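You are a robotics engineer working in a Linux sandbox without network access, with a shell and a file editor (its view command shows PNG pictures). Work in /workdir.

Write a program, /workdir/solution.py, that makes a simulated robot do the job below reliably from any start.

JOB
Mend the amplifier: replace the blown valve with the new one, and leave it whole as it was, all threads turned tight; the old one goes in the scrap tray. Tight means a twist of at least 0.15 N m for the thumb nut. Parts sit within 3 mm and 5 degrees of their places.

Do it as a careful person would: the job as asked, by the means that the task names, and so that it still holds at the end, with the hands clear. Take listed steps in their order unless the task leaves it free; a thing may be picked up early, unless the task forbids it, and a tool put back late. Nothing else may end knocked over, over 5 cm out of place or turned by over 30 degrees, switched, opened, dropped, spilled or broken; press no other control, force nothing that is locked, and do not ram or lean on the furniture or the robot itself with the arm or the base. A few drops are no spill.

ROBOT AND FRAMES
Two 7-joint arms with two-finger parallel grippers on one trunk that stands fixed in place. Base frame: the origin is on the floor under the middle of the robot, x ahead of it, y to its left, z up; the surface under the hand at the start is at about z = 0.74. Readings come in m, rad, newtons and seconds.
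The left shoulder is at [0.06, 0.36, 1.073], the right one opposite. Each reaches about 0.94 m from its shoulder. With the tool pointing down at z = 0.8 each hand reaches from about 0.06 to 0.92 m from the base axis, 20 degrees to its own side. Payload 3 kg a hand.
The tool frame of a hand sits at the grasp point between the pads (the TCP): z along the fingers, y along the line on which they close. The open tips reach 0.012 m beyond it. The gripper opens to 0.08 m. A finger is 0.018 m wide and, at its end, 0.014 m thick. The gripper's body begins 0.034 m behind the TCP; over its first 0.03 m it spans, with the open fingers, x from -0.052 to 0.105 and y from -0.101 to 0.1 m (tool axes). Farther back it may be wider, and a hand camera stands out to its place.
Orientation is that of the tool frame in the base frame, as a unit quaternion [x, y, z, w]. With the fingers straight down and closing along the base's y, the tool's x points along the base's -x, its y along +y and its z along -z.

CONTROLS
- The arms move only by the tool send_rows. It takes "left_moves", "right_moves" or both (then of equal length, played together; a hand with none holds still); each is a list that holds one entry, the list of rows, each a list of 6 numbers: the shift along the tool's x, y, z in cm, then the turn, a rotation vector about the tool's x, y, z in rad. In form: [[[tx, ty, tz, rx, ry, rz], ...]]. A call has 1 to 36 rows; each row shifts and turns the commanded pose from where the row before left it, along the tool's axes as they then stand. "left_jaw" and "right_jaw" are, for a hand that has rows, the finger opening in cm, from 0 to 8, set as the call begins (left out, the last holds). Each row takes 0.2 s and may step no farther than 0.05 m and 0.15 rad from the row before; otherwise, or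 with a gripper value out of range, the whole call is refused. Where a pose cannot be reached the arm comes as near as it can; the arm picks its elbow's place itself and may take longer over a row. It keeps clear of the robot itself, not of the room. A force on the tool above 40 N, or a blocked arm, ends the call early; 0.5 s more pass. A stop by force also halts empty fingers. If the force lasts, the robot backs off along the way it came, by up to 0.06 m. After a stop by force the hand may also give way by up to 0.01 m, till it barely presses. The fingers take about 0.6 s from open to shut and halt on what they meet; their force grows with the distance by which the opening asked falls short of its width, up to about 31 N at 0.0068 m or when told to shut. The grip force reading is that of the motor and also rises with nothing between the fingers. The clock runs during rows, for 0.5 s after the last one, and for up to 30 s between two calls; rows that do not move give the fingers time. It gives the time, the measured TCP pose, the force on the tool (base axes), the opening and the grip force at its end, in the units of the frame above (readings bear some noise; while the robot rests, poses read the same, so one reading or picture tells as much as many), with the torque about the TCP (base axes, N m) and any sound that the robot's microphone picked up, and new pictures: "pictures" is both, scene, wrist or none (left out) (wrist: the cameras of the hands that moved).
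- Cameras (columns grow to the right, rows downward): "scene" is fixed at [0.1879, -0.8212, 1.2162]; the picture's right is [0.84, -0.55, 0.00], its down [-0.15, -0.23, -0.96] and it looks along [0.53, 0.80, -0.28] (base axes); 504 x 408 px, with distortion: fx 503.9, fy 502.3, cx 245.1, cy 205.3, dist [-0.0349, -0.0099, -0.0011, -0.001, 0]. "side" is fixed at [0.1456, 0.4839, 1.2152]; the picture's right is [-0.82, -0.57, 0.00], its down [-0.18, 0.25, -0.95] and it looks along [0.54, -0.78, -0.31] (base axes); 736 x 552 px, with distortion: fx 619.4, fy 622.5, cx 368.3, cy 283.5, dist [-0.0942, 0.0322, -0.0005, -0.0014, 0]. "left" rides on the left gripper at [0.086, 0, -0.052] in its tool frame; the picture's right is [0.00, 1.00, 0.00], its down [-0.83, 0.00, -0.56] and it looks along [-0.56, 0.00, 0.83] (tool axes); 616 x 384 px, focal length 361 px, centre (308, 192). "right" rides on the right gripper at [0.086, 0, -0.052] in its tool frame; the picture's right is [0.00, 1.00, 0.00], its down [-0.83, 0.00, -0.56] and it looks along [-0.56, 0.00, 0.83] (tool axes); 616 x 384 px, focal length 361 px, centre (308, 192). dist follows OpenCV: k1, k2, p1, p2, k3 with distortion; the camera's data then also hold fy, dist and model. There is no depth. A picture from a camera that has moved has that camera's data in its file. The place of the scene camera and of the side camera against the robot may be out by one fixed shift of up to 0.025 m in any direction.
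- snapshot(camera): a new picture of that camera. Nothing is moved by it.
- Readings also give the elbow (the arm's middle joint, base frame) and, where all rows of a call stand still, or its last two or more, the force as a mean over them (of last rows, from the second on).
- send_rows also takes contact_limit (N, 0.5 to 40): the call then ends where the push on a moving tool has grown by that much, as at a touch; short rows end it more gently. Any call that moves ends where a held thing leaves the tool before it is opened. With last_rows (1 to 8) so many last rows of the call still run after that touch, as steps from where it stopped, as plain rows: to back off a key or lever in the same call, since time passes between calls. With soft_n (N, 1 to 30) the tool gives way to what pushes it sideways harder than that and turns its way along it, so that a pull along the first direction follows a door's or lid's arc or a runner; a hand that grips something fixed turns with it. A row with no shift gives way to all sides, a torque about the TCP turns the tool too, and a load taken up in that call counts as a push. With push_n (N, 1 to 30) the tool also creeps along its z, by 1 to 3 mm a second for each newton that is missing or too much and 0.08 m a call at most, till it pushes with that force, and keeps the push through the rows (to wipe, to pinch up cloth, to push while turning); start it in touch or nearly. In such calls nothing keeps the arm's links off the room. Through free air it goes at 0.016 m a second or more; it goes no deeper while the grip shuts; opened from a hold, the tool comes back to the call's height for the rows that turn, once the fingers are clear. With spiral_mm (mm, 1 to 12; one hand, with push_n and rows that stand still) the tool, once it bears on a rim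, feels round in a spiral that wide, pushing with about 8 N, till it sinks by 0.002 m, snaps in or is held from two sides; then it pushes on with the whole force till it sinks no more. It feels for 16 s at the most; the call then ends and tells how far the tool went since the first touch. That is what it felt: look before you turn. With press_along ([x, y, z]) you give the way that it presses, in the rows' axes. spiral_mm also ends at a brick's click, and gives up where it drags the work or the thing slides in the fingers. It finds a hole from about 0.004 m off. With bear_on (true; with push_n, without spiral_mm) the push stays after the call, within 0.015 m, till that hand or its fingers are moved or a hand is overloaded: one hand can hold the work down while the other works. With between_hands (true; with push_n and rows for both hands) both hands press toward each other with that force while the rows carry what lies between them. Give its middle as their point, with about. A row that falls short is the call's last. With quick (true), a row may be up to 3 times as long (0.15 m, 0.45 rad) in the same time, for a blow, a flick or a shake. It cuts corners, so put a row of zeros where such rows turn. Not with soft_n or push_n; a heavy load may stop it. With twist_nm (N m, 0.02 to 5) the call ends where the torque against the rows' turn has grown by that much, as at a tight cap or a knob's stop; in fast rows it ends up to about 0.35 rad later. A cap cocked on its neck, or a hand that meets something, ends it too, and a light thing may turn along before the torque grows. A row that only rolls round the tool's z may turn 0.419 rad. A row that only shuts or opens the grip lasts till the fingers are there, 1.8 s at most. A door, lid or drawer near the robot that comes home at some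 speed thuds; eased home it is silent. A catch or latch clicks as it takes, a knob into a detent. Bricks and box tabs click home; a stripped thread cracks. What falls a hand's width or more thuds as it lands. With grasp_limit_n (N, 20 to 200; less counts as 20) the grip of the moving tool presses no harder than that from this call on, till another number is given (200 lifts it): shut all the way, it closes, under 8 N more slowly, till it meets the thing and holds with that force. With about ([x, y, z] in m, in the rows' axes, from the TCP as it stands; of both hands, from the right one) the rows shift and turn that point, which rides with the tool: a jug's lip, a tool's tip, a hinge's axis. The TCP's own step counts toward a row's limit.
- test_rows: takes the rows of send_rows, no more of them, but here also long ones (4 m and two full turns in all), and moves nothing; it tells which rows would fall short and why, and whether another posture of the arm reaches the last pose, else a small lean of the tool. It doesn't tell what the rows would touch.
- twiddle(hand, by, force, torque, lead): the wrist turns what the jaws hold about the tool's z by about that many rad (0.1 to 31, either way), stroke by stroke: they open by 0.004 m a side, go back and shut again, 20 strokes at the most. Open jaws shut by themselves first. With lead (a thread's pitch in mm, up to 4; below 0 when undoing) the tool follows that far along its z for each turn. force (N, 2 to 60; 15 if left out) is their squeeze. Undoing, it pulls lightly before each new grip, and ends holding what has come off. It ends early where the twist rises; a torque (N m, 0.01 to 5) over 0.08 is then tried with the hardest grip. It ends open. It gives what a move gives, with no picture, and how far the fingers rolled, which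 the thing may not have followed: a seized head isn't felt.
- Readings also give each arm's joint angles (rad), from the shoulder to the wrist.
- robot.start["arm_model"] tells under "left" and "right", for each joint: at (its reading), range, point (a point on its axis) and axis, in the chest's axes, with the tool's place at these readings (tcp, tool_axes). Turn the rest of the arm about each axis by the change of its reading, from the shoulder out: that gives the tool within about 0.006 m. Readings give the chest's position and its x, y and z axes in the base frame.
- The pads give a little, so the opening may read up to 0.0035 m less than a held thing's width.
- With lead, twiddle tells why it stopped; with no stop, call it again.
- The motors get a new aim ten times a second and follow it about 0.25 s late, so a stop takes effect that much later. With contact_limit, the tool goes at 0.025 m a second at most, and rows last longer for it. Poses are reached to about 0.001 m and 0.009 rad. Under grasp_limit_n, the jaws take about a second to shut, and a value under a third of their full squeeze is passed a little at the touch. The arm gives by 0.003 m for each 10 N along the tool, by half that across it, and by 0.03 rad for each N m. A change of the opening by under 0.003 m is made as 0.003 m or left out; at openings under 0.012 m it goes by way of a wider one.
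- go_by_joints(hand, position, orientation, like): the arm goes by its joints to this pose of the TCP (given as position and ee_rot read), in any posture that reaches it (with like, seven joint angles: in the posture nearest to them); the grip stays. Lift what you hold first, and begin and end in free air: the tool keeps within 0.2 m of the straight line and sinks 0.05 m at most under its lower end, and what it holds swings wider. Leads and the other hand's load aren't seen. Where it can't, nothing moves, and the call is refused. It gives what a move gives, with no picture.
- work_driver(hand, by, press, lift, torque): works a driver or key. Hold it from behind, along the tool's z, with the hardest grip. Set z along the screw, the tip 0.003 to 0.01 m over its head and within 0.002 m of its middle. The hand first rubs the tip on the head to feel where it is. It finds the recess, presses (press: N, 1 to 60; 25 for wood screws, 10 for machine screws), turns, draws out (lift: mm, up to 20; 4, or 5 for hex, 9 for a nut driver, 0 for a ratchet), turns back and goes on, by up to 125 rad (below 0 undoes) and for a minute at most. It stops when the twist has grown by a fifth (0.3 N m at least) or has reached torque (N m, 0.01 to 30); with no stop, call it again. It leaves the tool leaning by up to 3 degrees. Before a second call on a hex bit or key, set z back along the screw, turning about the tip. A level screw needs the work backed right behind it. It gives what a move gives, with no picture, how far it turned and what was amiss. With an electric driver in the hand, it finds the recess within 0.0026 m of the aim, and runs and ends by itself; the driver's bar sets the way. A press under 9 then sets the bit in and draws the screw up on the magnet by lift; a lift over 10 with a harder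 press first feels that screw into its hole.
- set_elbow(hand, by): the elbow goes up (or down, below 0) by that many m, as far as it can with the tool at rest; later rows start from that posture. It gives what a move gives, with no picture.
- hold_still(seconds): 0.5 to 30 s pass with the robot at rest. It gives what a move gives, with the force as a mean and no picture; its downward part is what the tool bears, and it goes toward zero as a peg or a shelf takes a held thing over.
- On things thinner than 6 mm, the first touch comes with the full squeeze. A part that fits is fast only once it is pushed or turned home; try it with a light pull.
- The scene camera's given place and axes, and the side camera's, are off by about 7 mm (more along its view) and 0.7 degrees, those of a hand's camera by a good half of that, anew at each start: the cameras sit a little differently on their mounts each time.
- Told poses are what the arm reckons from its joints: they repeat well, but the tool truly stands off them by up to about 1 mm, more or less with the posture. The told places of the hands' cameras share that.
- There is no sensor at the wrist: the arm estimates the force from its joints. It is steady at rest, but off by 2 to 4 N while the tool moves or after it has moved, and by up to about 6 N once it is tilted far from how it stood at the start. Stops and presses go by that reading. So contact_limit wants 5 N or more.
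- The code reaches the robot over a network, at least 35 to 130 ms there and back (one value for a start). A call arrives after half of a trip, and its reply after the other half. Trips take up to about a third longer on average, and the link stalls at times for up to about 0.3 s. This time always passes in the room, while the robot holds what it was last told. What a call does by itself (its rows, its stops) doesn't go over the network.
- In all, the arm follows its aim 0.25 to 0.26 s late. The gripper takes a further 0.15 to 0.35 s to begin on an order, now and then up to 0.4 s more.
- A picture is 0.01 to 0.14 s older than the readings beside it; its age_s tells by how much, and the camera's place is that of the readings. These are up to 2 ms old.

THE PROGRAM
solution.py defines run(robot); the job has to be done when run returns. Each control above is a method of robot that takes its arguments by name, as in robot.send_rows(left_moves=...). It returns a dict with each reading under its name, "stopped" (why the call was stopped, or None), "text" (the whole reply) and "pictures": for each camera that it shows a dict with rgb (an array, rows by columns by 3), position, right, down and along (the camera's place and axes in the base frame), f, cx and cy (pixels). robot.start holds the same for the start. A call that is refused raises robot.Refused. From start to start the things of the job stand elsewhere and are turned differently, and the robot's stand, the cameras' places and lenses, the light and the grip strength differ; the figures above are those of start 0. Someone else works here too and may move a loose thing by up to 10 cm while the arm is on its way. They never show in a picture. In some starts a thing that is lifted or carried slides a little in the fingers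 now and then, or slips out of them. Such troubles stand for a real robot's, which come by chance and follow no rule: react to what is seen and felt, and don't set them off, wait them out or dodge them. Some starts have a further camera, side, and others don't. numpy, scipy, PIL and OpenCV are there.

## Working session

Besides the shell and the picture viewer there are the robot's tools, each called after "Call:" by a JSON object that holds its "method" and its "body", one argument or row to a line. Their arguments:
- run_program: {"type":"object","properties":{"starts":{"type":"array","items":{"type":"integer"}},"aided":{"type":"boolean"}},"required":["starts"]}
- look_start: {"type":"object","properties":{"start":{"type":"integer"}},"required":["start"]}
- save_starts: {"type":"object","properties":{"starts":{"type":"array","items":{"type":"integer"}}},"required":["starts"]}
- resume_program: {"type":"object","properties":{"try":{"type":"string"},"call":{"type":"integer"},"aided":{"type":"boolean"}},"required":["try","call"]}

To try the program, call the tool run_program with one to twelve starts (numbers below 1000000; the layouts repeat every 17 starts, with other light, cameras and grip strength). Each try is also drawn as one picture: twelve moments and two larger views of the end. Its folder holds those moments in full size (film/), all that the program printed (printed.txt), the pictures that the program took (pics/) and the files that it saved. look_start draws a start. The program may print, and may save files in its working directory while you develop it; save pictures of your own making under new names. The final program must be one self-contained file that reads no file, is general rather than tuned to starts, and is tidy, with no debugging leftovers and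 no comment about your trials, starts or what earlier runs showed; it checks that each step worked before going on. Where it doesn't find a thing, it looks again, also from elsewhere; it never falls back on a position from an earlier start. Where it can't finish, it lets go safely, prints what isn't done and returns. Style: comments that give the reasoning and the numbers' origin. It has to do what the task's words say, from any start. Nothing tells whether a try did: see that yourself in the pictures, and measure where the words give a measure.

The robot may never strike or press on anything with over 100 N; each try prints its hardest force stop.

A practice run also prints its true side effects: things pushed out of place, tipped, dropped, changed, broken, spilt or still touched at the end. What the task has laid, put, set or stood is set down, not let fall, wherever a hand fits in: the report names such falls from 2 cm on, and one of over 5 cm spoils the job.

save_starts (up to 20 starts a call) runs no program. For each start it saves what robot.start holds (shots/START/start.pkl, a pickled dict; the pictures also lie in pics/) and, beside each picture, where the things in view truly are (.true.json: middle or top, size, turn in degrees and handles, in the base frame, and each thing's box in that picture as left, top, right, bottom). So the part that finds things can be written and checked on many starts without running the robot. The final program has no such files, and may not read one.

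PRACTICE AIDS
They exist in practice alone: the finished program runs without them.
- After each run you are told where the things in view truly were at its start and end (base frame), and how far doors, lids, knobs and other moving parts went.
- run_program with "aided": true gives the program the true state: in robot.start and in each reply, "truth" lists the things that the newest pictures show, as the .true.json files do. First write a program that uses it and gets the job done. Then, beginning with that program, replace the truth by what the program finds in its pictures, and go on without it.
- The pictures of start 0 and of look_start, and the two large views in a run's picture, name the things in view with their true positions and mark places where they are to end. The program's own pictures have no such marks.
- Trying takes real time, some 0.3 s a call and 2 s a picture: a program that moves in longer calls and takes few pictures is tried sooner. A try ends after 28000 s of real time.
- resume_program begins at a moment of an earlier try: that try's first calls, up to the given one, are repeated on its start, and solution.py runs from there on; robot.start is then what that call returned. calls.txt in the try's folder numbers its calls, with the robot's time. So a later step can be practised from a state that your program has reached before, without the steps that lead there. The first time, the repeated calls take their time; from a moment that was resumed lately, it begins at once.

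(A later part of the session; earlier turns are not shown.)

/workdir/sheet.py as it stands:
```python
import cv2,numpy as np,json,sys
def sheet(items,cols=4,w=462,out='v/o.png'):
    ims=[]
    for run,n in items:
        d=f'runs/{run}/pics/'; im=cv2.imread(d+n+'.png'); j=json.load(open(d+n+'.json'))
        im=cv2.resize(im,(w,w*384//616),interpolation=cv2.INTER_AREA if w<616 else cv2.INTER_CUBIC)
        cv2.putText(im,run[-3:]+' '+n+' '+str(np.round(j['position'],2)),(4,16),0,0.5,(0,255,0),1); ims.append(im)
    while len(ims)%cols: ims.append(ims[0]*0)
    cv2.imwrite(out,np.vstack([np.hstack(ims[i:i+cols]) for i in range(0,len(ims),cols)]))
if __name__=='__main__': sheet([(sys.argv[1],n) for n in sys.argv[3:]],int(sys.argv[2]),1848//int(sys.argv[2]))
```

```bash
cd /workdir; grep -n "^def \|^class \|^    def " main.py
```

```text
44:class Trouble(Exception):
48:class Slipped(Exception):
54:def turn(vector):
58:def rz(angle):
62:def wrap(angle, period=2 * PI):
66:def at(xy, z):
70:def apart(a, b):
75:def ramp(x, zero, one):
79:class Pose:
82:    def __init__(self, p=(0, 0, 0), R=np.eye(3)):
85:    def __call__(self, points):
88:    def __matmul__(self, other):
91:    def inv(self):
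94:    def nudged(self, six):
97:    def ahead(self, distance):
100:    def shifted(self, way):
103:    def raised(self, height):
106:    def level(self, z):
109:    def turned(self, angle):
112:    def turn_to(self, other):
116:    def yaw(self):
120:    def tilt(self):
124:def tool(p, yaw, lean=0.0):
129:def watching(target, yaw, distance, slant=0.59):
136:def outline(width, length, r=0.0, centre=(0, 0), step=0.002):
148:def circle(diameter, centre=(0, 0), step=0.002):
152:def stacked(xy, heights):
156:def block(width, length, top, centre=(0, 0)):
165:class View:
168:    def __init__(self, picture, mount):
179:    def hide(self, points):
184:    def project(self, points):
188:    def sample(self, image, pixels):
195:def brass(view):
200:def red(view):
204:def dark_grey(view):
208:def beech(view):
212:def wiry(view):
217:class Face:
220:    def __init__(self, height, colour, period, cell, *loops, edges=None, proof=0.55):
230:    def kernels(self, yaw):
242:def rim(diameter, z, eye=None):
251:def joined(*edges):
272:def valve_edges(eye):
289:def held_cage_edges(eye):
297:def nearest_edges(view, points, tangents, reach):
317:def fit(views, edges, frame, play, local=Pose(), reaches=(5, 3, 2)):
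347:def search(view, face, centre, radius, count=4):
386:def search_oblong(view, face, was, radius):
411:def search_toppled(views, cues, solid, centre, radius):
443:def rolled_nut_edges(eye):
450:def search_rolled(views, centre, radius):
467:def nut_is_there(view, guess):
474:def tray_is_there(view, tray):
484:def on_front(y, z):
495:def panel_edges(_eye):
502:def search_panel(views, was):
507:    def redness(points):
523:def dome_light(view, valve):
529:def upright_valve(view, guess):
533:def search_spare(view, centre, radius):
545:def mark_yaw(view, valve):
561:def bare_bench(view, X, Y):
583:class Hand:
586:    def __init__(self, robot, readings, name):
597:    def read(self, key):
601:    def pose(self):
604:    def call(self, control, **arguments):
609:    def look(self, past_load=True):
619:    def distance(self, p):
622:    def reaches(self, p):
625:    def bearing(self, p):
628:    def easy_yaw(self, p):
632:    def send(self, rows, jaw=None, free=False, **options):
659:    def line(start, goal, step):
665:    def rolls(angle):
669:    def routes(self, goal, step):
684:    def in_reach(self, rows):
688:    def route(self, goal, step=0.045):
691:    def swing(self, goal):
706:    def move(self, goal, step=0.045, jaw=None, exact=False):
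720:    def travel(self, goal, jaw=None, exact=False, via=None):
743:    def rise(self, z):
747:    def lower(self, goal, beyond=0.0, step=0.002, limit=6):
759:    def shift(self, height):
762:    def push(self, force, seconds=2.0, **options):
765:    def grip(self, opening):
769:    def clearance(self, pose, opening, points):
783:class Part:
786:    def __init__(self, name, face, solid, grip=0.0, width=0.0, yaws=(), edges=None, clear=0.025):
803:    def edges(self):
808:def nut(name):
814:def valve(name):
833:def least_under(field, solid, yaw):
840:class Job:
841:    def __init__(self, robot):
874:    def use(self, hand):
882:    def nearest(self, *places):
886:    def obstacles(self, *but):
891:    def grip_room(hand, grip, part, points):
896:    def choose_grip(self, hand, part, *poses):
911:    def survey(self):
932:    def amp_frame(a, b):
937:    def search_amp(self, view, centre, radius):
948:    def calibrate(self, hand):
994:    def see_panel(self, hand):
998:    def follow_amp(self, hand):
1009:    def map_bench(self):
1022:    def cells(self, points):
1026:    def distances(self, points):
1032:    def room(self, points):
1037:    def free_spot(self, part, holder=None):
1081:    def plan_spots(self):
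1097:    def carry(self, hand, goal):
1109:    def prepare(self):
1125:    def sight(self, view, part, radius):
1139:    def search_part(self, view, part, centre, radius):
1147:    def is_other_nut(self, part, pose):
1150:    def watch(self, hand, target, yaw, distance, slant=None):
1159:    def views(self, hand, target, yaw, stands):
1165:    def locate(self, hand, part, yaw):
1177:    def three_views(self, hand, target, distance):
1184:    def triangulate(self, views, part, target, radius, heights):
1200:    def find_fallen(self, hand, part):
1234:    def inspect_nut(self, hand, part, flat, rolled):
1253:    def right_retainer(self, hand, pose):
1261:    def tip_over(self, hand, part, crest, way):
1271:    def right_cage(self, pose):
1296:    def over_free_bench(self, hand, part):
1310:    def come_over_toppled(self, pose):
1328:    def hand_for(self, part, goal):
1339:    def take(self, part, goal):
1359:    def fetch(self, hand, part, goal):
1377:    def make_room(self, hand, part, grip):
1394:    def drag_clear(self, hand, part, points):
1412:    def drag(hand, part, top, ways, points, edgewise=False):
1438:    def grip_across(self, hand, part, grip):
1447:    def turn_over(self, giver, part):
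1479:    def take_off_seat(self, hand, part):
1488:    def hover(hand, part, grip):
1491:    def close_on(self, hand, part, grip):
1507:    def note_hold(self, hand, part, pose):
1516:    def lift(self, hand, part):
1528:    def seen_in_hand(view, hand, part, slides=(0,)):
1537:    def check_hold(self, hand, part):
1544:    def release(hand, part, pose, seated=False):
1549:    def put_aside(self, part):
1552:    def set_down(self, hand, part):
1570:    def bring_over_seat(self, hand, part, height):
1587:    def put_back(self, part):
1603:    def straddle(self, hand, part):
1619:    def regrip(hand, part, way):
1631:    def stroke(hand, part, way):
1640:    def comes_away(hand):
1653:    def unscrew(self, hand, part):
1663:    def put_on_stud(self, hand, part):
1681:    def start_thread(self, hand, part):
1695:    def do_up(self, part):
1724:    def pick_blown(self):
1738:    def laying_poses(self, hand, part):
1758:    def scrap_old(self):
1763:    def lay_in_tray(self, hand, part):
1790:    def check_tray(self):
1798:    def read_mark(self, hand, part):
1814:    def push_home(self, hand):
1823:    def plug_in(self, hand, part):
1835:    def fit_spare(self):
1848:    def steps(self):
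1861:    def back_off(self):
1870:    def attempt(self, step):
1887:    def let_go_safely(self):
1898:    def stand_clear(self):
1904:def run(robot):
```

```bash
cd /workdir; sed -n 1,135p main.py
```

```text
"""Replace an amplifier's blown valve, in the order that its leaflet gives.

Off come the two cage nuts, the cage, the retainer's nut and the retainer; the valve with the white
top is laid in the scrap tray; the spare goes in with its mark to the front; all goes back on.
Lengths are in m, angles in rad. The parts' sizes are their own; every place is found in pictures.
"""
import contextlib
import functools
import itertools
import math

import cv2
import numpy as np
from scipy.optimize import least_squares
from scipy.spatial import KDTree
from scipy.spatial.transform import Rotation

PI = math.pi
UP = np.array([0.0, 0.0, 1.0])
DOWN = np.diag([-1.0, 1.0, -1.0])  # the tool's axes with the fingers down, closing along y
CAMERA = np.array([0.086, 0, -0.052])  # in the tool's frame

# The amplifier. Its frame lies on the bench under the middle of the cage, its front towards -x.
BENCH = 0.74
FRONT = -0.041
CHASSIS_TOP = 0.050
CAGE_TOP = 0.175
RETAINER_SEAT = 0.140
VALVE_SEAT = 0.0515  # where the spigot of a seated valve ends
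STUD_Y = 0.101
SOCKET_Y = 0.045
THREAD = 0.006  # six turns of thread, under 4 mm of plain tip
PITCH = 0.001
TRAY_FLOOR = 0.004
SPARE_FOOT = BENCH + 0.008  # the spigot hangs in the holder's hole

NEAR, REACH = 0.33, 0.77  # level distances from a shoulder, fingers down, with 3 cm in hand
ELBOW_HEIGHT = 1.35  # with the upper arm about upright
WRIST_MIDDLE = -0.785  # of the last joint's range
STROKE = 4.7  # leaves that joint 0.5 rad at either end
TRIES = 8  # for each step


class Trouble(Exception):
    """A step did not work out."""


class Slipped(Exception):
    """The part is no longer between the fingers."""


# ---------------------------------------------------------------------------- geometry

def turn(vector):
    return Rotation.from_rotvec(vector).as_matrix()


def rz(angle):
    return turn([0, 0, angle])


def wrap(angle, period=2 * PI):
    return (angle + period / 2) % period - period / 2


def at(xy, z):
    return np.array([xy[0], xy[1], z], float)


def apart(a, b):
    """Level distance."""
    return math.hypot(a[0] - b[0], a[1] - b[1])


def ramp(x, zero, one):
    return np.clip((x - zero) / (one - zero), 0, 1).astype(np.float32)


class Pose:
    """A place and a set of axes; called on points, it takes them into the outer frame."""

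    def __init__(self, p=(0, 0, 0), R=np.eye(3)):
        self.p, self.R = np.array(p, float), R

    def __call__(self, points):
        return self.p + np.asarray(points) @ self.R.T

    def __matmul__(self, other):
        return Pose(self(other.p), self.R @ other.R)

    def inv(self):
        return Pose(-self.R.T @ self.p, self.R.T)

    def nudged(self, six):
        return self @ Pose(six[:3], turn(six[3:]))

    def ahead(self, distance):
        return self @ Pose((0, 0, distance))

    def shifted(self, way):
        return Pose(self.p + way, self.R)

    def raised(self, height):
        return self.shifted(height * UP)

    def level(self, z):
        return Pose(at(self.p, z), self.R)

    def turned(self, angle):
        return Pose(self.p, rz(angle) @ self.R)

    def turn_to(self, other):
        return Rotation.from_matrix(self.R.T @ other.R).as_rotvec()

    @property
    def yaw(self):
        return math.atan2(-self.R[0, 1], self.R[1, 1])

    @property
    def tilt(self):
        return math.acos(min(1.0, abs(self.R[2, 2])))


def tool(p, yaw, lean=0.0):
    """At yaw 0 the camera is on the robot's side; a lean lifts the camera's side."""
    return Pose(p, rz(yaw) @ turn([0, lean, 0]) @ DOWN)


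def watching(target, yaw, distance, slant=0.59):
    """The upright tool pose whose camera sees the target this far off the plumb line (0.59: its axis)."""
    pose = tool((0, 0, 0), yaw)
    sight = np.array([-math.sin(slant), 0, math.cos(slant)])
    return Pose(target - pose(CAMERA + distance * sight), pose.R)
```

```bash
cd /workdir; sed -n 578,910p main.py
```

```text
GRIPPER = np.array([[(-0.028, -0.102, -0.10), (0.028, 0.102, -0.034)],
                    [(-0.052, -0.025, -0.11), (0.105, 0.025, -0.036)],
                    [(-0.050, -0.050, -0.28), (0.050, 0.050, -0.100)]])


class Hand:
    """One arm: straight moves to absolute poses, moves till touch, and its camera."""

    def __init__(self, robot, readings, name):
        self.robot, self.readings, self.name = robot, readings, name
        self.side = 1 if name == "left" else -1
        self.shoulder = (0.06, 0.36 * self.side)
        self.rest = tool((0.3, 0.62 * self.side, 1.15), 0)
        self.aim = self.pose  # rows count from the commanded pose, so it is kept track of
        self.mount = np.zeros(6)  # the camera's error on its mount
        self.amp = None  # the amplifier's frame as this arm reckons it
        self.panel = None  # where this camera sees the panel in that frame
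        self.load = None

    def read(self, key):
        return self.readings[f"{self.name}_{key}"]

    @property
    def pose(self):
        return Pose(self.read("position"), Rotation.from_quat(self.read("ee_rot")).as_matrix())

    def call(self, control, **arguments):
        reply = getattr(self.robot, control)(**arguments)
        self.readings.update(reply)
        return reply

    def look(self, past_load=True):
        view = View(self.call("snapshot", camera=self.name)["pictures"][self.name], self.mount)
        half = self.read("opening") / 2
        for side in (1, -1):
            finger = itertools.product((-0.012, 0.012), (side * (half - 0.001), side * (half + 0.026)), (-0.03, 0.013))
            view.hide(self.pose(list(finger)))
        if self.load and past_load:
            view.hide((self.pose @ self.load.held)(self.load.solid))
        return view

    def distance(self, p):
        return apart(p, self.shoulder)

    def reaches(self, p):
        return NEAR - 0.03 < self.distance(p) < REACH + 0.03

    def bearing(self, p):
        return math.atan2(p[1] - self.shoulder[1], p[0] - self.shoulder[0])

    def easy_yaw(self, p):
        """The tool's yaw at which the last joint stands in its middle."""
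        return self.bearing(p) + self.side * WRIST_MIDDLE

    def send(self, rows, jaw=None, free=False, **options):
        """Play rows; free says that nothing is touched, so the measured pose tells the aim."""
        if jaw is not None:
            options[f"{self.name}_jaw"] = 100 * jaw
        for first in range(0, len(rows), 36):
            batch, start = np.array(rows[first:first + 36], float), self.aim
            for row in batch:
                self.aim = self.aim.nudged(row * [0.01, 0.01, 0.01, 1, 1, 1])
            reply = self.call("send_rows", **{f"{self.name}_moves": [batch.tolist()]}, **options)
            pose, way = self.pose, self.aim.p - start.p
            if "row's line" in (reply["stopped"] or "") and way @ way > 1e-12:
                self.aim = Pose(start.p + way * (way @ (pose.p - start.p)) / (way @ way), self.aim.R)
            elif reply["stopped"] or "push_n" in options:
                self.aim = pose
            elif free:  # small differences are mostly the joints' friction, large ones a row that fell short
                shift, twist = self.aim.inv()(pose.p), self.aim.turn_to(pose)
                self.aim = self.aim.nudged(np.r_[shift * (1 if np.linalg.norm(shift) > 0.003 else 0.4),
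                                                 twist * (1 if np.linalg.norm(twist) > 0.025 else 0.4)])
            if self.load and self.read("opening") < self.load.width - 0.005:
                part, self.load = self.load, None
                part.pose, part.lost = self.pose @ part.held, True
                raise Slipped(f"the {part.name} slipped out of the fingers")
            if reply["stopped"]:
                break
        return reply

    @staticmethod
    def line(start, goal, step):
        twist, way = start.turn_to(goal), goal.p - start.p
        n = max(1, math.ceil(max(np.linalg.norm(way) / step, np.linalg.norm(twist) / 0.145)))
        return [np.r_[100 * way @ start.R @ turn(twist * i / n) / n, twist / n] for i in range(n)]

    @staticmethod
    def rolls(angle):
        n = math.ceil(abs(angle) / 0.41)
        return [[0, 0, 0, 0, 0, angle / n] for _ in range(n)]

    def routes(self, goal, step):
        """Ways to a pose; an upright tool may turn either way round, the wrist's easier way first."""
        start, change = self.aim, wrap(goal.yaw - self.aim.yaw)
        if abs(change) < 0.3 or max(start.tilt, goal.tilt) > 0.3:
            yield self.line(start, goal, step)
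        if max(start.tilt, goal.tilt) > 0.3:
            return
        swing = self.easy_yaw(goal.p) - self.easy_yaw(start.p)
        wrist = self.read("joint angles")[6] - WRIST_MIDDLE
        most = min(2.5, 0.14 * np.linalg.norm(goal.p - start.p) / step)
        for angle in sorted(change + 2 * PI * np.arange(-1, 2), key=lambda a: abs(wrist + self.side * (a - swing)))[:2]:
            rest = angle - np.clip(angle, -most, most)
            yield self.rolls(-rest) + self.line(start @ Pose(R=rz(-rest)), goal, step)
            yield self.line(start, goal @ Pose(R=rz(rest)), step) + self.rolls(-rest)

    def in_reach(self, rows):
        rows = np.array(rows[:36], float).tolist()
        return "every row is in reach" in self.robot.test_rows(**{f"{self.name}_moves": [rows]})["text"]

    def route(self, goal, step=0.045):
        return next((rows for rows in self.routes(goal, step) if len(rows) < 3 or self.in_reach(rows)), None)

    def swing(self, goal):
        """Go by the joints, into the posture that has the elbow straight up; tells whether the arm could.

        Along rows the elbow drifts till a joint meets its end, and the arm's errors drift with it.
        """
        wrist = WRIST_MIDDLE + self.side * wrap(goal.yaw - self.easy_yaw(goal.p))
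        try:
            self.call("go_by_joints", hand=self.name, position=goal.p.tolist(),
                      orientation=Rotation.from_matrix(goal.R).as_quat().tolist(),
                      like=[-self.side * self.bearing(goal.p), 0.2, 0, 1.8, 0, 1.5, wrist])
        except self.robot.Refused:  # rows may still get there
            return False
        self.aim = self.pose
        return True

    def move(self, goal, step=0.045, jaw=None, exact=False):
        """Go through free air and make sure of arriving; exact takes out the last half millimetre."""
        stopped = self.send(self.route(goal, step) or next(self.routes(goal, step)), jaw, free=True)["stopped"]
        for _ in range(3):
            off, askew = np.linalg.norm(goal.p - self.pose.p), np.linalg.norm(self.pose.turn_to(goal))
            there = off < (0.0005 if exact else 0.003) and askew < (0.005 if exact else 0.03)
            if there or stopped or np.linalg.norm(self.read("ft_force")) > 15:  # the reading's error stays under 10 N
                break
            if exact:
                self.aim = self.pose
            stopped = self.send(next(self.routes(goal, step)), free=True)["stopped"]
        if stopped or np.linalg.norm(goal.p - self.pose.p) > 0.004 or np.linalg.norm(self.pose.turn_to(goal)) > 0.05:
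            raise Trouble(f"the {self.name} hand did not get to {goal.p.round(3)}: {stopped or 'out of reach'}")

    def travel(self, goal, jaw=None, exact=False, via=None):
        """Up, across over the tallest thing (the cage's handle, 0.2 m) with 2 cm to spare, and down.

        A load goes in straight lines where it can; a way by the joints may sag by 5 cm, so it starts higher.
        """
        safe = BENCH + 0.22 + (self.load.hang if self.load else 0.012)
        if apart(goal.p, self.aim.p) > 0.02 or np.linalg.norm(self.aim.turn_to(goal)) > 0.2:
            high, top = safe + 0.04, goal.level(max(safe, goal.p[2]))
            self.rise(safe if self.load else high)
            if via is not None:
                self.move(Pose(at(via, safe), self.aim.R))
            if not (self.load and self.route(top)):
                self.rise(high)
                self.swing(goal.level(max(high, goal.p[2])))
            self.move(top, jaw=jaw)
            if goal.p[2] >= safe and not exact:
                return
        if goal.p[2] < self.aim.p[2] - 0.005 and goal.p[2] < safe:
            if self.lower(goal, step=0.01, limit=10) > 0.005:
                self.move(self.aim.level(safe), 0.02)
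                raise Trouble(f"something is in the way at {goal.p.round(3)}")
        self.move(goal, 0.02, jaw, exact)

    def rise(self, z):
        if self.aim.p[2] < z - 0.004:
            self.move(self.aim.level(z), 0.03)

    def lower(self, goal, beyond=0.0, step=0.002, limit=6):
        """Go down to a pose, or by beyond past it, till a touch; tells how far above it that ends.

        The force reading wanders by some 4 N in motion, so an early stop is tried once more.
        """
        for _ in range(2):
            stopped = self.send(self.line(self.aim, goal.raised(-beyond), step), contact_limit=limit)["stopped"]
            if not stopped or self.pose.p[2] - goal.p[2] < 0.003:
                break
            self.send(self.line(self.aim, self.aim.raised(0.002), step))
        return self.pose.p[2] - goal.p[2]

    def shift(self, height):
        return self.send(self.line(self.aim, self.aim.raised(height), 0.002))

    def push(self, force, seconds=2.0, **options):
        return self.send([[0] * 6] * round(seconds / 0.2), push_n=force, **options)

    def grip(self, opening):
        self.send([[0] * 6], opening)
        return self.read("opening")

    def clearance(self, pose, opening, points):
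        """How far the gripper and the wrist stay from the points, at this pose and with the fingers this wide."""
        fingers = np.array([[(-0.01, y - 0.008, -0.034), (0.01, y + 0.008, 0.012)]
                            for y in (-opening / 2 - 0.008, opening / 2 + 0.008)])
        local, elbow = pose.inv()(points), pose.inv()(at(self.shoulder, ELBOW_HEIGHT))
        gaps = [np.linalg.norm(local - np.clip(local, low, high), axis=1) for low, high in [*GRIPPER, *fingers]]
        # The last joint but one is a drum that lies crosswise on the elbow's side (its place: from arm_model).
        x, y, z = (local @ rz(math.atan2(elbow[1], elbow[0])) - [0.088, 0, -0.207]).T
        gaps.append(np.hypot(np.maximum(np.hypot(x, z) - 0.052, 0), np.maximum(abs(y) - 0.12, 0)))
        return np.min(gaps, initial=1.0)


# ---------------------------------------------------------------------------- the job

class Part:
    """A thing of the job: how it looks, how it is gripped, and where it is."""

    def __init__(self, name, face, solid, grip=0.0, width=0.0, yaws=(), edges=None, clear=0.025):
        self.name, self.face, self.solid = name, face, solid
        self.held_edges = edges
        self.width, self.jaw = width, width + 0.02
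        self.grips = [tool((0, 0, grip), yaw) for yaw in yaws]  # the tool's poses against it
        self.top = solid[:, 2].max()
        self.hang = max(grip, 0.012)  # how far it, or the finger tips, reach below the TCP
        self.clear = clear  # the lift that frees it from its seat
        self.pose = None  # where it stands
        self.held = None  # its pose in the tool's frame
        self.seat = None  # where it belongs, in the amplifier's frame
        self.spot = None  # where it waits
        self.seated = False
        self.risen = 0.0  # how far up its thread a nut is
        self.lost = False

    @property
    def edges(self):
        """Those that show while it is held."""
        return self.held_edges or self.face.edges


def nut(name):
    part = Part(name, NUT, block(0.025, 0.025, 0.014), NUT.height, 0.024, np.arange(24) * PI / 12)
    part.jaw = 0.037  # narrow, for one that has come to lie close to something
    return part


def valve(name):
    # The glass has flats 22.5 degrees apart; gripped across two of them it does not twist.
    # On a diagonal the gripper clears the studs, and no stud hides the valve from the camera.
    return Part(name, None, block(0.03, 0.03, 0.092), 0.075, 0.0275, np.radians([45, -45, 135, -135]), valve_edges)


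# The chassis, the transformers behind the cage, and the three studs.
AMPLIFIER = np.vstack([block(0.158, 0.268, CHASSIS_TOP, (0.038, 0)), block(0.065, 0.18, 0.133, (0.077, 0)),
                       block(0.006, 0.006, 0.158), *(block(0.006, 0.006, 0.185, (0, y)) for y in (-STUD_Y, STUD_Y))])
CELL = 0.005  # of the bench's map

# Grips on the ends of the cage's handle, for turning it by a right angle: first those that lean alike
# before and after. The tips stay 5 mm off the plate. At that height no corner comes down to a stud.
ENDWISE = [tool((0, 0, 0.145), yaw, side * lean)
           for lean in (0.8, 0.6, 1.0, 1.2, 0.4) for side in (1, -1) for yaw in (0, PI)]
HANDLE_LENGTH = 0.07
TURNING_HEIGHT = BENCH + 0.38


def least_under(field, solid, yaw):
    """For each cell of a map, its least value under a solid that stands there at this yaw."""
    foot = np.zeros((61, 61), np.uint8)
    foot[tuple(np.round(Pose(R=rz(yaw))(solid)[:, :2] / CELL).astype(int).T + 30)] = 1
    return cv2.erode(field.astype(np.float32), foot, borderValue=0)


class Job:
    def __init__(self, robot):
        # The last two come from a picture of which nothing can be made.
        self.failures = (Trouble, Slipped, robot.Refused, np.linalg.LinAlgError, cv2.error)
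        readings = dict(robot.start)
        self.hands = [Hand(robot, readings, name) for name in ("left", "right")]
        self.active = self.hands[0]
        self.cage_nuts = [nut("right cage nut"), nut("left cage nut")]
        self.retainer_nut = nut("retainer's nut")
        self.cage = Part("cage", CAGE, np.vstack([block(0.066, 0.236, 0.125), block(0.014, 0.066, 0.149)]),
                         0.140, 0.014, (PI / 2, -PI / 2), held_cage_edges, clear=0.145)
        self.retainer = Part("retainer", RETAINER, block(0.034, 0.132, 0.008), 0.0125, 0.034, (PI / 2, -PI / 2))
        self.old, self.good, self.spare = valve("blown valve"), valve("good valve"), valve("new valve")
        walls = stacked(np.vstack([outline(0.13, 0.11, step=0.007), outline(0.12, 0.1, 0.008, step=0.007)]),
                        np.linspace(0.005, TRAY.height, 4))
        self.tray = Part("scrap tray", TRAY, np.vstack([block(0.13, 0.11, 0), walls]))
        self.holder = Part("valve holder", HOLDER, block(0.07, 0.07, HOLDER.height))
        self.nuts = [*self.cage_nuts, self.retainer_nut]
        self.parts = [*self.nuts, self.cage, self.retainer, self.old, self.good, self.spare, self.tray, self.holder]
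        for part, y, z in ((self.cage_nuts[0], -STUD_Y, CAGE_TOP), (self.cage_nuts[1], STUD_Y, CAGE_TOP),
                           (self.cage, 0, CHASSIS_TOP), (self.retainer, 0, RETAINER_SEAT),
                           (self.retainer_nut, 0, RETAINER_SEAT + RETAINER.height),
                           (self.old, -SOCKET_Y, VALVE_SEAT), (self.good, SOCKET_Y, VALVE_SEAT)):
            part.seat, part.seated = Pose((0, y, z)), True
        self.amp = None
        self.X, self.Y = np.meshgrid(np.arange(0.2, 0.9, CELL), np.arange(-0.7, 0.7, CELL), indexing="ij")
        self.bare = np.zeros(self.X.shape, bool)
        self.inland = None  # each cell's distance from the bench's edge
        self.clutter = np.zeros((0, 3))  # where unknown things may stand
        self.felt = np.zeros((0, 3))  # where the gripper has come down on one
        self.doubts = []  # what is not sure to be done, but does not keep the amplifier from being closed

    # -- hands

    def use(self, hand):
        """One hand works at a time; the other waits out at its side."""
        for other in self.hands:
            if other is not hand and apart(other.pose.p, other.rest.p) > 0.02:
                other.travel(other.rest)
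        self.active = hand
        return hand

    def nearest(self, *places):
        """Of the hands whose camera has been measured, the one that has to stretch least."""
        return min((hand for hand in self.hands if hand.amp), key=lambda hand: max(map(hand.distance, places)))

    def obstacles(self, *but):
        solids = [part.pose(part.solid) for part in self.parts if part.pose and part not in but]
        return np.vstack([self.amp(AMPLIFIER), self.felt, *solids])

    @staticmethod
    def grip_room(hand, grip, part, points):
        """The gripper's clearance in a grip from above; what lies under its tips is not in the way."""
        near = (points[:, 2] > grip.p[2] - 0.011) & (np.hypot(*(points - grip.p).T[:2]) < 0.2 + 0.2 * grip.tilt)
        return hand.clearance(grip, part.jaw, points[near])

    def choose_grip(self, hand, part, *poses):
        """The grip that is clear of things at these poses of the part, the first above all, and easy on the wrist."""
        known = self.obstacles(part)

        def merit(grip):
            grips = [pose @ grip for pose in poses]
            sure, unsure = ([min(0.012, self.grip_room(hand, g, part, points)) for g in grips]
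                            for points in (known, self.clutter))
            strain = max(abs(wrap(g.yaw - hand.easy_yaw(g.p))) for g in grips)
            return 2 * (sure[0] + min(sure)) + 0.5 * (unsure[0] + min(unsure)) - 0.001 * strain - 0.01 * (strain > 2.6)

        return max(part.grips, key=merit)

    # -- the bench and the amplifier
```

```bash
cd /workdir; sed -n 1476,1917p main.py
```

```text
                hand.move(starts[hand])
        self.set_down(self.use(taker), part)

    def take_off_seat(self, hand, part):
        part.pose = Pose(hand.amp(part.seat.p), part.pose.R)
        grip = self.choose_grip(hand, part, part.pose)
        self.hover(hand, part, grip)
        if not self.close_on(hand, part, grip):
            raise Trouble(f"could not take hold of the {part.name}")
        self.lift(hand, part)

    @staticmethod
    def hover(hand, part, grip):
        hand.travel(part.pose @ grip.level(part.top + 0.04), jaw=part.jaw)

    def close_on(self, hand, part, grip):
        """From just above the part: go down, shut the fingers, and tell whether they hold it."""
        grip = part.pose @ grip
        hand.move(grip.level(hand.aim.p[2]), jaw=part.jaw, exact=True)
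        high = hand.lower(grip, step=0.008, limit=8)
        if high < 0.003 and abs(hand.grip(0) - part.width) < 0.003:
            # The pads have drawn it to their middle.
            part.pose = Pose(hand.pose(hand.pose.inv()(part.pose.p) * [1, 0, 1]), part.pose.R)
            return True
        if high > part.top:  # something unknown is under an end of the gripper, so it is to come another way
            ends = hand.pose([(0, 0.09, -0.034), (0, -0.09, -0.034), (0.09, 0, -0.034)])
            self.felt = np.vstack([self.felt, ends])
        hand.grip(part.jaw)
        hand.move(hand.aim.raised(0.05), 0.015)
        return False

    def note_hold(self, hand, part, pose):
        """Look how a part that has just been gripped, at about this pose, sits in the fingers."""
        view = hand.look()
        # One picture cannot tell a shift along the pads from one in height: a nut's height is the less sure.
        play = (0, 0, 0.002, 0, 0, 0) if part in self.nuts else (0.003, 0.001, 0, 0, 0, 0.02)
        part.held = hand.pose.inv() @ fit([view], part.edges, hand.pose, play, hand.pose.inv() @ pose, (12, 6, 3, 2))
        part.first_held, part.first_seen = part.held, self.seen_in_hand(view, hand, part)
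        hand.load, part.pose, part.seated = part, None, False

    def lift(self, hand, part):
        """Raise the gripped part: slowly while it is on a stud or in a hole."""
        stood, seated, z = part.pose, part.seated, hand.pose.p[2]
        self.note_hold(hand, part, stood)
        hand.send(hand.line(hand.aim, hand.aim.raised(0.014), 0.002))
        if hand.pose.p[2] - z < 0.008:
            hand.send(hand.line(hand.aim, hand.aim.level(z), 0.002))
            self.release(hand, part, stood, seated)
            raise Trouble(f"the {part.name} does not come up")
        hand.move(hand.aim.level(z + part.clear), 0.015)

    @staticmethod
    def seen_in_hand(view, hand, part, slides=(0,)):
        """A part that hangs from the pads can only slide down; of fits that are about as good, the nearest counts."""
        play = 0.0002, 0.0005, 0.004, 0.01, 0.01, 0.01
        fits = [fit([view], part.edges, hand.pose.ahead(z), play, part.held, (6, 3, 2)) for z in slides]
        best = max(fits, key=lambda pose: pose.support - 10 * np.linalg.norm(pose.p - hand.pose(part.held.p)))
        pose = hand.pose.inv() @ best
        pose.support = best.support
        return pose

    def check_hold(self, hand, part):
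        """Look how the part sits by now, and tell whether that is plain; the model's own errors cancel out."""
        seen = self.seen_in_hand(hand.look(past_load=False), hand, part, 0.002 * np.arange(-1, 9))
        part.held = seen @ part.first_seen.inv() @ part.first_held
        return seen.support > 0.5 * part.first_seen.support

    @staticmethod
    def release(hand, part, pose, seated=False):
        hand.load, part.pose, part.seated = None, pose, seated
        hand.grip(part.jaw)
        hand.move(hand.aim.raised(0.045), 0.015)

    def put_aside(self, part):
        self.set_down(self.take(part, part.spot), part)

    def set_down(self, hand, part):
        """Stand the held part on its spot, and see that it stands there."""
        try:
            grip = part.spot @ self.choose_grip(hand, part, part.spot)
            spot = part.spot.turned(grip.yaw - (part.spot @ part.held.inv()).yaw)
            self.carry(hand, (spot @ part.held.inv()).raised(0.03))
            self.check_hold(hand, part)
            goal = spot @ part.held.inv()
            if hand.lower(goal.raised(0.018), step=0.008, limit=10) > 0.005 or hand.lower(goal, 0.008) > 0.01:
                raise Trouble(f"something lies where the {part.name} was to wait")
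        except Trouble:  # the next attempt is made elsewhere
            self.bare &= self.distances(part.spot.p[None]) > 0.04
            part.spot = self.free_spot(part, hand)
            raise
        self.release(hand, part, spot)
        if not self.sight(hand.look(), part, 0.012):
            self.locate(hand, part, goal.yaw)

    def bring_over_seat(self, hand, part, height):
        """Hold the part this high over its seat; gives the tool's pose with the part seated."""
        seat = hand.amp @ part.seat
        if part in self.nuts:
            seat = seat.turned(hand.easy_yaw(seat.p) - (seat @ part.held.inv()).yaw)
        self.carry(hand, (seat @ part.held.inv()).raised(max(height + 0.01, part.clear)))
        self.check_hold(hand, part)
        goal = seat @ part.held.inv()
        if part.clear > height + 0.02:
            hand.move(goal.raised(part.clear))
            if hand.lower(goal.raised(height + 0.004), step=0.01, limit=8) > 0.01:
                raise Trouble(f"the {part.name} meets something on its way down")
            self.check_hold(hand, part)
            goal = seat @ part.held.inv()
        hand.move(goal.raised(height), 0.01, exact=True)
        return goal

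    def put_back(self, part):
        """The retainer or the cage, over its studs and down to its seat."""
        hand = self.take(part, self.amp @ part.seat)
        for _ in range(2):
            goal = self.bring_over_seat(hand, part, 0.014)
            high = hand.lower(goal, 0.005)
            if high > 0.003:  # it rests on the tip of a stud
                hand.push(6, spiral_mm=3)
                high = hand.lower(Pose(at(hand.aim.p, goal.p[2]), hand.aim.R), 0.005)
            if abs(high) < 0.003:  # a part that gets lower has not met its seat
                return self.release(hand, part, hand.amp @ part.seat, seated=True)
            hand.move(hand.aim.raised(0.015), 0.005)
        raise Trouble(f"the {part.name} does not go down onto its seat")

    # -- threads

    def straddle(self, hand, part):
        """Bring the open fingers round a nut on its stud."""
        part.pose = (hand.amp @ part.seat).raised(part.risen)
        for swing in (0, 1.2, -1.2):
            grip = tool(part.pose(NUT.height * UP), hand.easy_yaw(part.pose.p) + swing)
            hand.travel(grip.raised(0.045), jaw=part.jaw, exact=True)
            view = hand.look()
            if self.sight(view, part, 0.01) or nut_is_there(view, part.pose):
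                break
        else:
            part.lost = part.risen >= THREAD  # if it only rested there, it may have fallen off
            raise Trouble(f"the {part.name} is not on its stud")
        if hand.lower(grip, step=0.008, limit=8) > 0.003:
            raise Trouble(f"the fingers do not get round the {part.name}")

    @staticmethod
    def regrip(hand, part, way):
        """Open, wind the wrist back for a stroke that does up (way 1) or undoes (-1), and shut."""
        hand.grip(part.jaw)
        top = hand.amp(part.seat.p) + (part.risen + NUT.height) * UP
        hand.send(hand.line(hand.aim, tool(top, hand.aim.yaw), 0.005), free=True)
        # The left arm's last joint counts the other way round.
        wind = -hand.side * (WRIST_MIDDLE - hand.read("joint angles")[6]) - way * STROKE / 2
        hand.send(hand.rolls(wind) or [[0] * 6], free=True)
        if abs(hand.grip(0) - part.width) > 0.003:
            raise Trouble(f"the {part.name} is not between the fingers")

    @staticmethod
    def stroke(hand, part, way):
        """Turn the gripped nut and follow it along its thread."""
        risen = np.clip(part.risen - way * STROKE / (2 * PI) * PITCH, 0, THREAD + 0.0005)
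        half = hand.rolls(way * STROKE / 2)
        if hand.send(half + [[0, 0, 100 * (part.risen - risen), 0, 0, 0]] + half)["stopped"]:
            raise Trouble(f"the hand met something while it turned the {part.name}")
        part.risen = risen

    @staticmethod
    def comes_away(hand):
        """Pull by 3 mm, which is 10 N on a thing that is fast."""
        z = hand.pose.p[2]
        hand.shift(0.003)
        if hand.pose.p[2] - z < 0.0013:
            hand.shift(-0.003)
            return False
        hand.shift(0.002)
        if hand.pose.p[2] - z > 0.003:
            return True
        hand.shift(-0.005)
        return False

    def unscrew(self, hand, part):
        self.straddle(hand, part)
        for _ in range(16):  # twice what the thread takes
            self.regrip(hand, part, -1)
            self.stroke(hand, part, -1)
            if part.risen > 0.7 * THREAD and self.comes_away(hand):
                part.pose, part.seated = Pose(at(part.pose.p, hand.pose.p[2] - NUT.height)), False
                return self.lift(hand, part)
        raise Trouble(f"the {part.name} does not come off")

    def put_on_stud(self, hand, part):
        """Bring the nut down over its stud's plain tip, till it rests on the thread."""
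        rest = (hand.amp @ part.seat).raised(THREAD)
        for _ in range(2):
            goal = self.bring_over_seat(hand, part, 0.014).raised(THREAD)
            high = hand.lower(goal, 0.005, step=0.001)
            if high > 0.002:  # it stands on the stud's tip
                hand.push(6, spiral_mm=3)
                high = hand.pose.p[2] - goal.p[2]
            if abs(high) < 0.002:  # or else it has met nothing, and is beside the stud
                break
            hand.move(hand.aim.raised(0.012), 0.005)
        else:
            raise Trouble(f"the {part.name} does not go onto its stud")
        if not self.check_hold(hand, part) or abs(hand.pose(part.held.p)[2] - rest.p[2]) > 0.002:
            raise Trouble(f"the stud has pushed the {part.name} aside")
        hand.load, part.pose, part.seated, part.risen = None, rest, True, THREAD

    def start_thread(self, hand, part):
        """Turn the nut till a pull does not lift it."""
        for _ in range(4):
            self.regrip(hand, part, 1)
            hand.shift(-0.0015)  # some 5 N, to make the thread catch
            self.stroke(hand, part, 1)
            hand.shift(0.0015)
            if not self.comes_away(hand):
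                return
            hand.shift(-0.005)
            part.risen = THREAD
        part.seated = False  # it is to be taken up and put on anew
        raise Trouble(f"the thread of the {part.name} does not catch")

    def do_up(self, part):
        seat = self.amp @ part.seat
        hand = self.hand_for(part, seat)
        if part.seated:
            self.straddle(hand, part)
        else:
            self.put_on_stud(self.take(part, seat), part)
        if part.risen >= THREAD:
            self.start_thread(hand, part)
        for _ in range(4):
            for _ in range(1 + math.ceil(part.risen / PITCH * 2 * PI / STROKE)):  # the thread, and a stroke more
                self.regrip(hand, part, 1)
                self.stroke(hand, part, 1)
            hand.grip(part.jaw)
            hand.move(tool(hand.amp(part.seat(NUT.height * UP)), hand.easy_yaw(seat.p)))
            reply = hand.call("twiddle", hand=hand.name, by=2, force=30, torque=0.16, lead=1000 * PITCH)
            hand.aim = hand.pose
            if "twist" in (reply["stopped"] or ""):
                break
        else:
            self.doubts.append(f"tighten the {part.name} (it was not felt to get tight)")
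        # The wrist feels a twist only to about 0.1 N m. In the hardest grip the pads slide over the
        # knurls at 0.25 N m or more, so a last stroke leaves the seated nut tight and cannot strip it.
        self.regrip(hand, part, 1)
        self.stroke(hand, part, 1)
        self.release(hand, part, seat, seated=True)

    # -- valves

    def pick_blown(self):
        """The leaflet says that the valve with the white top is the blown one."""
        hand = self.use(self.nearest(self.amp.p))
        stands = (0, 0.2), (0.5, 0.2), (-0.5, 0.2)
        for view in self.views(hand, hand.amp((0, 0, VALVE_SEAT + DOME[2])), hand.amp.yaw, stands):
            light = [dome_light(view, hand.amp @ part.seat) for part in (self.old, self.good)]
            if max(light) > 1.6 * min(light):
                if light[1] > light[0]:
                    self.old.seat, self.good.seat = self.good.seat, self.old.seat
                self.old.pose, self.good.pose = hand.amp @ self.old.seat, hand.amp @ self.good.seat
                self.spare.seat = self.old.seat
                return
        raise Trouble("neither valve has a whiter top than the other")

    def laying_poses(self, hand, part):
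        """Tool poses that have a valve aslant with its foot on the tray's floor, the best first.

        The gripper is too thick to lay it flat. At 48 degrees it still clears the rim by 6 mm,
        and the valve's middle, 32 mm from its base's edge, is only 18 mm above where it will lie.
        """
        tray, points, lean = self.tray.pose, np.vstack([self.obstacles(self.tray), self.clutter]), math.radians(48)
        middle = tray((0, 0, TRAY_FLOOR + 0.032 * math.cos(lean) + BASE_R * math.sin(lean)))
        outward = hand.bearing(tray.p)
        poses = []
        for swing in np.radians(np.arange(0, 360, 15)):
            way = tray.yaw + swing
            pose = tool((0, 0, 0), way + PI, lean)
            pose.p = middle + rz(way) @ [0.012, 0, 0] - pose(part.held((0, 0, 0.046)))  # it settles backward
            room = min(0.062 - 0.032 * abs(math.cos(swing)), 0.052 - 0.032 * abs(math.sin(swing))) - BASE_R
            gap = hand.clearance(pose, part.jaw, points)
            if gap > 0.005:
                poses.append((min(gap, 0.025) + room - 0.012 * abs(wrap(way - outward)), pose))
        return [pose for _, pose in sorted(poses, key=lambda x: -x[0])]

    def scrap_old(self):
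        if not self.active.load:
            self.locate(self.use(self.nearest(self.tray.pose.p)), self.tray, 0)
        self.lay_in_tray(self.take(self.old, self.tray.pose), self.old)

    def lay_in_tray(self, hand, part):
        self.check_hold(hand, part)
        self.locate(hand, self.tray, hand.easy_yaw(self.tray.pose.p) - 1.5 * hand.side)
        allowed = 0.008
        for pose in self.laying_poses(hand, part):
            upright, above = tool(at(pose.p, BENCH + 0.3), pose.yaw), pose.raised(0.14)
            hand.travel(upright)
            if not hand.in_reach(hand.line(hand.aim, above, 0.045) + hand.line(above, pose, 0.045)):
                continue
            hand.move(above)
            hand.lower(pose.raised(0.09), step=0.01, limit=8)
            there = tray_is_there(hand.look(), self.tray.pose)
            if there:
                hand.lower(pose.raised(0.015), step=0.01, limit=8)
            down = there and hand.lower(pose, 0.01) < allowed
            if down:
                hand.load = None
                hand.grip(part.jaw)
            hand.move(above, 0.025)
            hand.move(upright)
            if down:
                return
            if not there:
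                raise Trouble("the tray has been moved")
            allowed = min(allowed + 0.006, 0.02)
        raise Trouble(f"the {part.name} does not get down to the tray's floor")

    def check_tray(self):
        """A valve that lies in the tray hides over a quarter of its red floor."""
        hand = self.use(self.nearest(self.tray.pose.p))
        self.locate(hand, self.tray, hand.easy_yaw(self.tray.pose.p))
        view = hand.look()
        if view.sample(red(view), view.project(self.tray.pose(block(0.1, 0.08, 0) + TRAY_FLOOR * UP))).mean() > 0.88:
            self.doubts.append("lay the blown valve in the tray (it is not to be seen there)")

    def read_mark(self, hand, part):
        """Give the valve's pose the yaw of its mark, read at last from straight in front of it."""
        base, yaw = part.pose((0, 0, 0.025)), hand.amp.yaw
        for _ in range(3):
            for view in self.views(hand, base, yaw, [(swing, 0.22) for swing in (0, 1.3, -1.3, 2.6, -2.6)]):
                pose = upright_valve(view, part.pose)
                mark = mark_yaw(view, pose) if pose.support > 0.4 else None
                if mark is not None:
                    break
            else:
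                break
            part.pose, yaw = Pose(pose.p, rz(mark)), mark
            if abs(wrap(mark - hand.aim.yaw)) < 0.35:
                return
        raise Trouble(f"the mark of the {part.name} is not to be seen")

    def push_home(self, hand):
        """Push harder step by step till the pins snap in, or at last hold against a pull."""
        if any("snap" in hand.push(force)["text"] for force in (12, 18, 24, 30)):
            hand.push(1, 1.0)
            return True
        reply = hand.send(hand.line(hand.aim, hand.aim.raised(-0.014), 0.002), contact_limit=34)
        hand.push(1, 2.0)
        return "snap" in reply["text"] or not self.comes_away(hand)

    def plug_in(self, hand, part):
        for _ in range(2):
            goal = self.bring_over_seat(hand, part, 0.02)
            high = hand.lower(goal, 0.002)
            if high > 0.005:  # the spigot stands on the socket
                hand.push(8, spiral_mm=4)
                high = hand.pose.p[2] - goal.p[2]
            if high < 0.005 and self.push_home(hand):
                return self.release(hand, part, hand.amp @ part.seat, seated=True)
            hand.move(hand.aim.level(goal.p[2] + 0.022), 0.004)
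        raise Trouble(f"the {part.name} does not go home")

    def fit_spare(self):
        """The key lets the valve in up to 12 degrees askew; 5 are allowed, so over 3 it is set anew."""
        part = self.spare
        for allowed in np.radians([3, 3, 5]):
            if not part.seated or abs(wrap(part.pose.yaw - self.amp.yaw)) > allowed:
                self.plug_in(self.take(part, self.amp @ part.seat), part)
            self.read_mark(self.active, part)
            if abs(wrap(part.pose.yaw - self.amp.yaw)) < allowed:
                return
        raise Trouble(f"the mark of the {part.name} does not face the front")

    # -- all of it

    def steps(self):
        return [("find the parts", self.prepare),
                *((f"take off the {part.name}", functools.partial(self.put_aside, part))
                  for part in (*self.cage_nuts, self.cage, self.retainer_nut, self.retainer)),
                ("tell which valve is blown", self.pick_blown),
                ("lay the blown valve in the tray", self.scrap_old),
                ("see that it lies there", self.check_tray),
                ("fit the new valve", self.fit_spare),
                ("put the retainer back", functools.partial(self.put_back, self.retainer)),
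                ("do up the retainer's nut", functools.partial(self.do_up, self.retainer_nut)),
                ("put the cage back", functools.partial(self.put_back, self.cage)),
                *((f"do up the {part.name}", functools.partial(self.do_up, part)) for part in self.cage_nuts)]

    def back_off(self):
        """Get the working hand out of whatever it was at."""
        hand = self.active
        hand.aim = hand.pose
        if not hand.load:
            hand.grip(min(max(hand.read("opening") + 0.015, 0.04), 0.08))
        hand.send(hand.line(hand.aim, hand.aim.raised(0.05), 0.01), free=True)
        return hand

    def attempt(self, step):
        """A step goes on from the state that it finds, so after a mishap it is just taken up again."""
        mishap = None
        for _ in range(TRIES):
            try:
                if mishap:
                    print(f"Trying again: {mishap}.")
                    hand = self.back_off()
                    if not isinstance(mishap, Slipped):
                        if hand.load and hand.load.spot:  # a fresh grip may help, and the view is freed
                            self.set_down(hand, hand.load)
                        self.follow_amp(hand)
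                return step()
            except self.failures as failure:
                mishap = failure
        raise mishap

    def let_go_safely(self):
        """Put down what is still held: on its spot, or a valve in the tray, where it cannot roll away."""
        hand = self.active
        for _ in range(3):
            with contextlib.suppress(*self.failures):
                if self.back_off().load:
                    (self.set_down if hand.load.spot else self.lay_in_tray)(hand, hand.load)
        if hand.load:  # failing that, on whatever is below, but not in mid-air
            if hand.send(hand.line(hand.aim, hand.aim.level(BENCH), 0.01), contact_limit=8)["stopped"]:
                self.release(hand, hand.load, hand.pose @ hand.load.held)

    def stand_clear(self):
        for hand in self.hands:
            with contextlib.suppress(*self.failures):  # on its way the hand has first gone up
                hand.travel(hand.rest)


def run(robot):
    job = Job(robot)
    steps = job.steps()
    try:
        while steps:
            job.attempt(steps[0][1])
            del steps[0]
    except job.failures as failure:
        print(f"Stopped: {failure}.")
        with contextlib.suppress(*job.failures):
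            job.let_go_safely()
    job.stand_clear()
    undone = "; ".join(job.doubts + [name for name, _ in steps])
    print(f"Not done: {undone}." if undone else "The new valve is in, and the amplifier is closed and tight.")
```

```bash
cd /workdir; tail -130 runs/062_start236/calls.txt | tr '\n' ';'; echo; python sheet.py 062_start236 4 872_left 878_left 897_left 907_left 912_left 969_left 974_left 979_left
```

```text
815 1205.5 s send_rows;816 1213.2 s send_rows;817 1214.0 s send_rows;818 1214.0 s snapshot;819 1214.8 s send_rows;820 1215.5 s send_rows;821 1216.3 s send_rows;822 1217.0 s send_rows;823 1219.2 s send_rows;824 1220.3 s send_rows;825 1221.6 s send_rows;826 1221.7 s test_rows;827 1223.0 s send_rows;828 1223.1 s test_rows;829 1225.2 s send_rows;830 1227.8 s go_by_joints;831 1228.7 s send_rows;832 1236.4 s send_rows;833 1237.2 s send_rows;834 1237.9 s send_rows;835 1240.1 s send_rows;836 1241.2 s send_rows;837 1241.3 s snapshot;838 1243.4 s send_rows;839 1244.2 s send_rows;840 1244.2 s test_rows;841 1246.2 s send_rows;842 1246.2 s test_rows;843 1246.2 s test_rows;844 1247.8 s send_rows;845 1249.2 s send_rows;846 1249.9 s send_rows;847 1250.0 s snapshot;848 1251.0 s send_rows;849 1251.7 s send_rows;850 1254.3 s send_rows;851 1254.4 s snapshot;852 1255.5 s send_rows;853 1256.3 s send_rows;854 1258.0 s send_rows;855 1259.2 s send_rows;856 1259.9 s send_rows;857 1263.1 s send_rows;858 1263.8 s send_rows;859 1264.8 s send_rows;860 1265.7 s send_rows;861 1266.6 s send_rows;862 1267.4 s send_rows;863 1270.3 s send_rows;864 1271.5 s send_rows;865 1274.6 s send_rows;866 1275.6 s send_rows;867 1276.3 s send_rows;868 1279.3 s send_rows;869 1280.2 s send_rows;870 1283.3 s send_rows;871 1284.5 s send_rows;872 1285.2 s send_rows;873 1288.2 s send_rows;874 1289.5 s send_rows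;875 1292.7 s send_rows;876 1293.8 s send_rows;877 1294.6 s send_rows;878 1297.7 s send_rows;879 1298.8 s send_rows;880 1301.9 s send_rows;881 1302.9 s send_rows;882 1303.6 s send_rows;883 1306.7 s send_rows;884 1307.9 s send_rows;885 1311.0 s send_rows;886 1312.3 s send_rows;887 1313.1 s send_rows;888 1316.0 s send_rows;889 1317.0 s send_rows;890 1320.1 s send_rows;891 1321.3 s send_rows;892 1322.0 s send_rows;893 1325.0 s send_rows;894 1326.1 s send_rows;895 1329.2 s send_rows;896 1330.4 s send_rows;897 1331.1 s send_rows;898 1334.1 s send_rows;899 1335.2 s send_rows;900 1337.1 s send_rows;901 1338.8 s send_rows;902 1340.6 s send_rows;903 1341.3 s send_rows;904 1343.8 s go_by_joints;905 1345.0 s send_rows;906 1345.8 s send_rows;907 1345.8 s snapshot;908 1346.8 s send_rows;909 1349.3 s go_by_joints;910 1350.2 s send_rows;911 1350.9 s send_rows;912 1351.0 s snapshot;913 1352.5 s send_rows;914 1354.5 s go_by_joints;915 1355.7 s send_rows;916 1356.4 s send_rows;917 1356.5 s snapshot;918 1358.9 s send_rows;919 1359.6 s send_rows;920 1360.3 s send_rows;921 1362.1 s send_rows;922 1363.2 s send_rows;923 1366.4 s send_rows;924 1367.5 s send_rows;925 1368.3 s send_rows;926 1371.2 s send_rows;927 1372.3 s send_rows;928 1375.5 s send_rows;929 1376.6 s send_rows;930 1376.7 s test_rows;931 1378.8 s send_rows;932 1391.4 s twiddle;933 1392.2 s send_rows;934 1392.9 s send_rows;935 1394.9 s send_rows;936 1396.0 s send_rows;937 1399.2 s send_rows;938 1400.3 s send_rows;939 1400.3 s test_rows;940 1401.7 s send_rows;941 1402.6 s send_rows;942 1406.5 s go_by_joints;943 1407.2 s send_rows;944 1408.0 s send_rows;
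```

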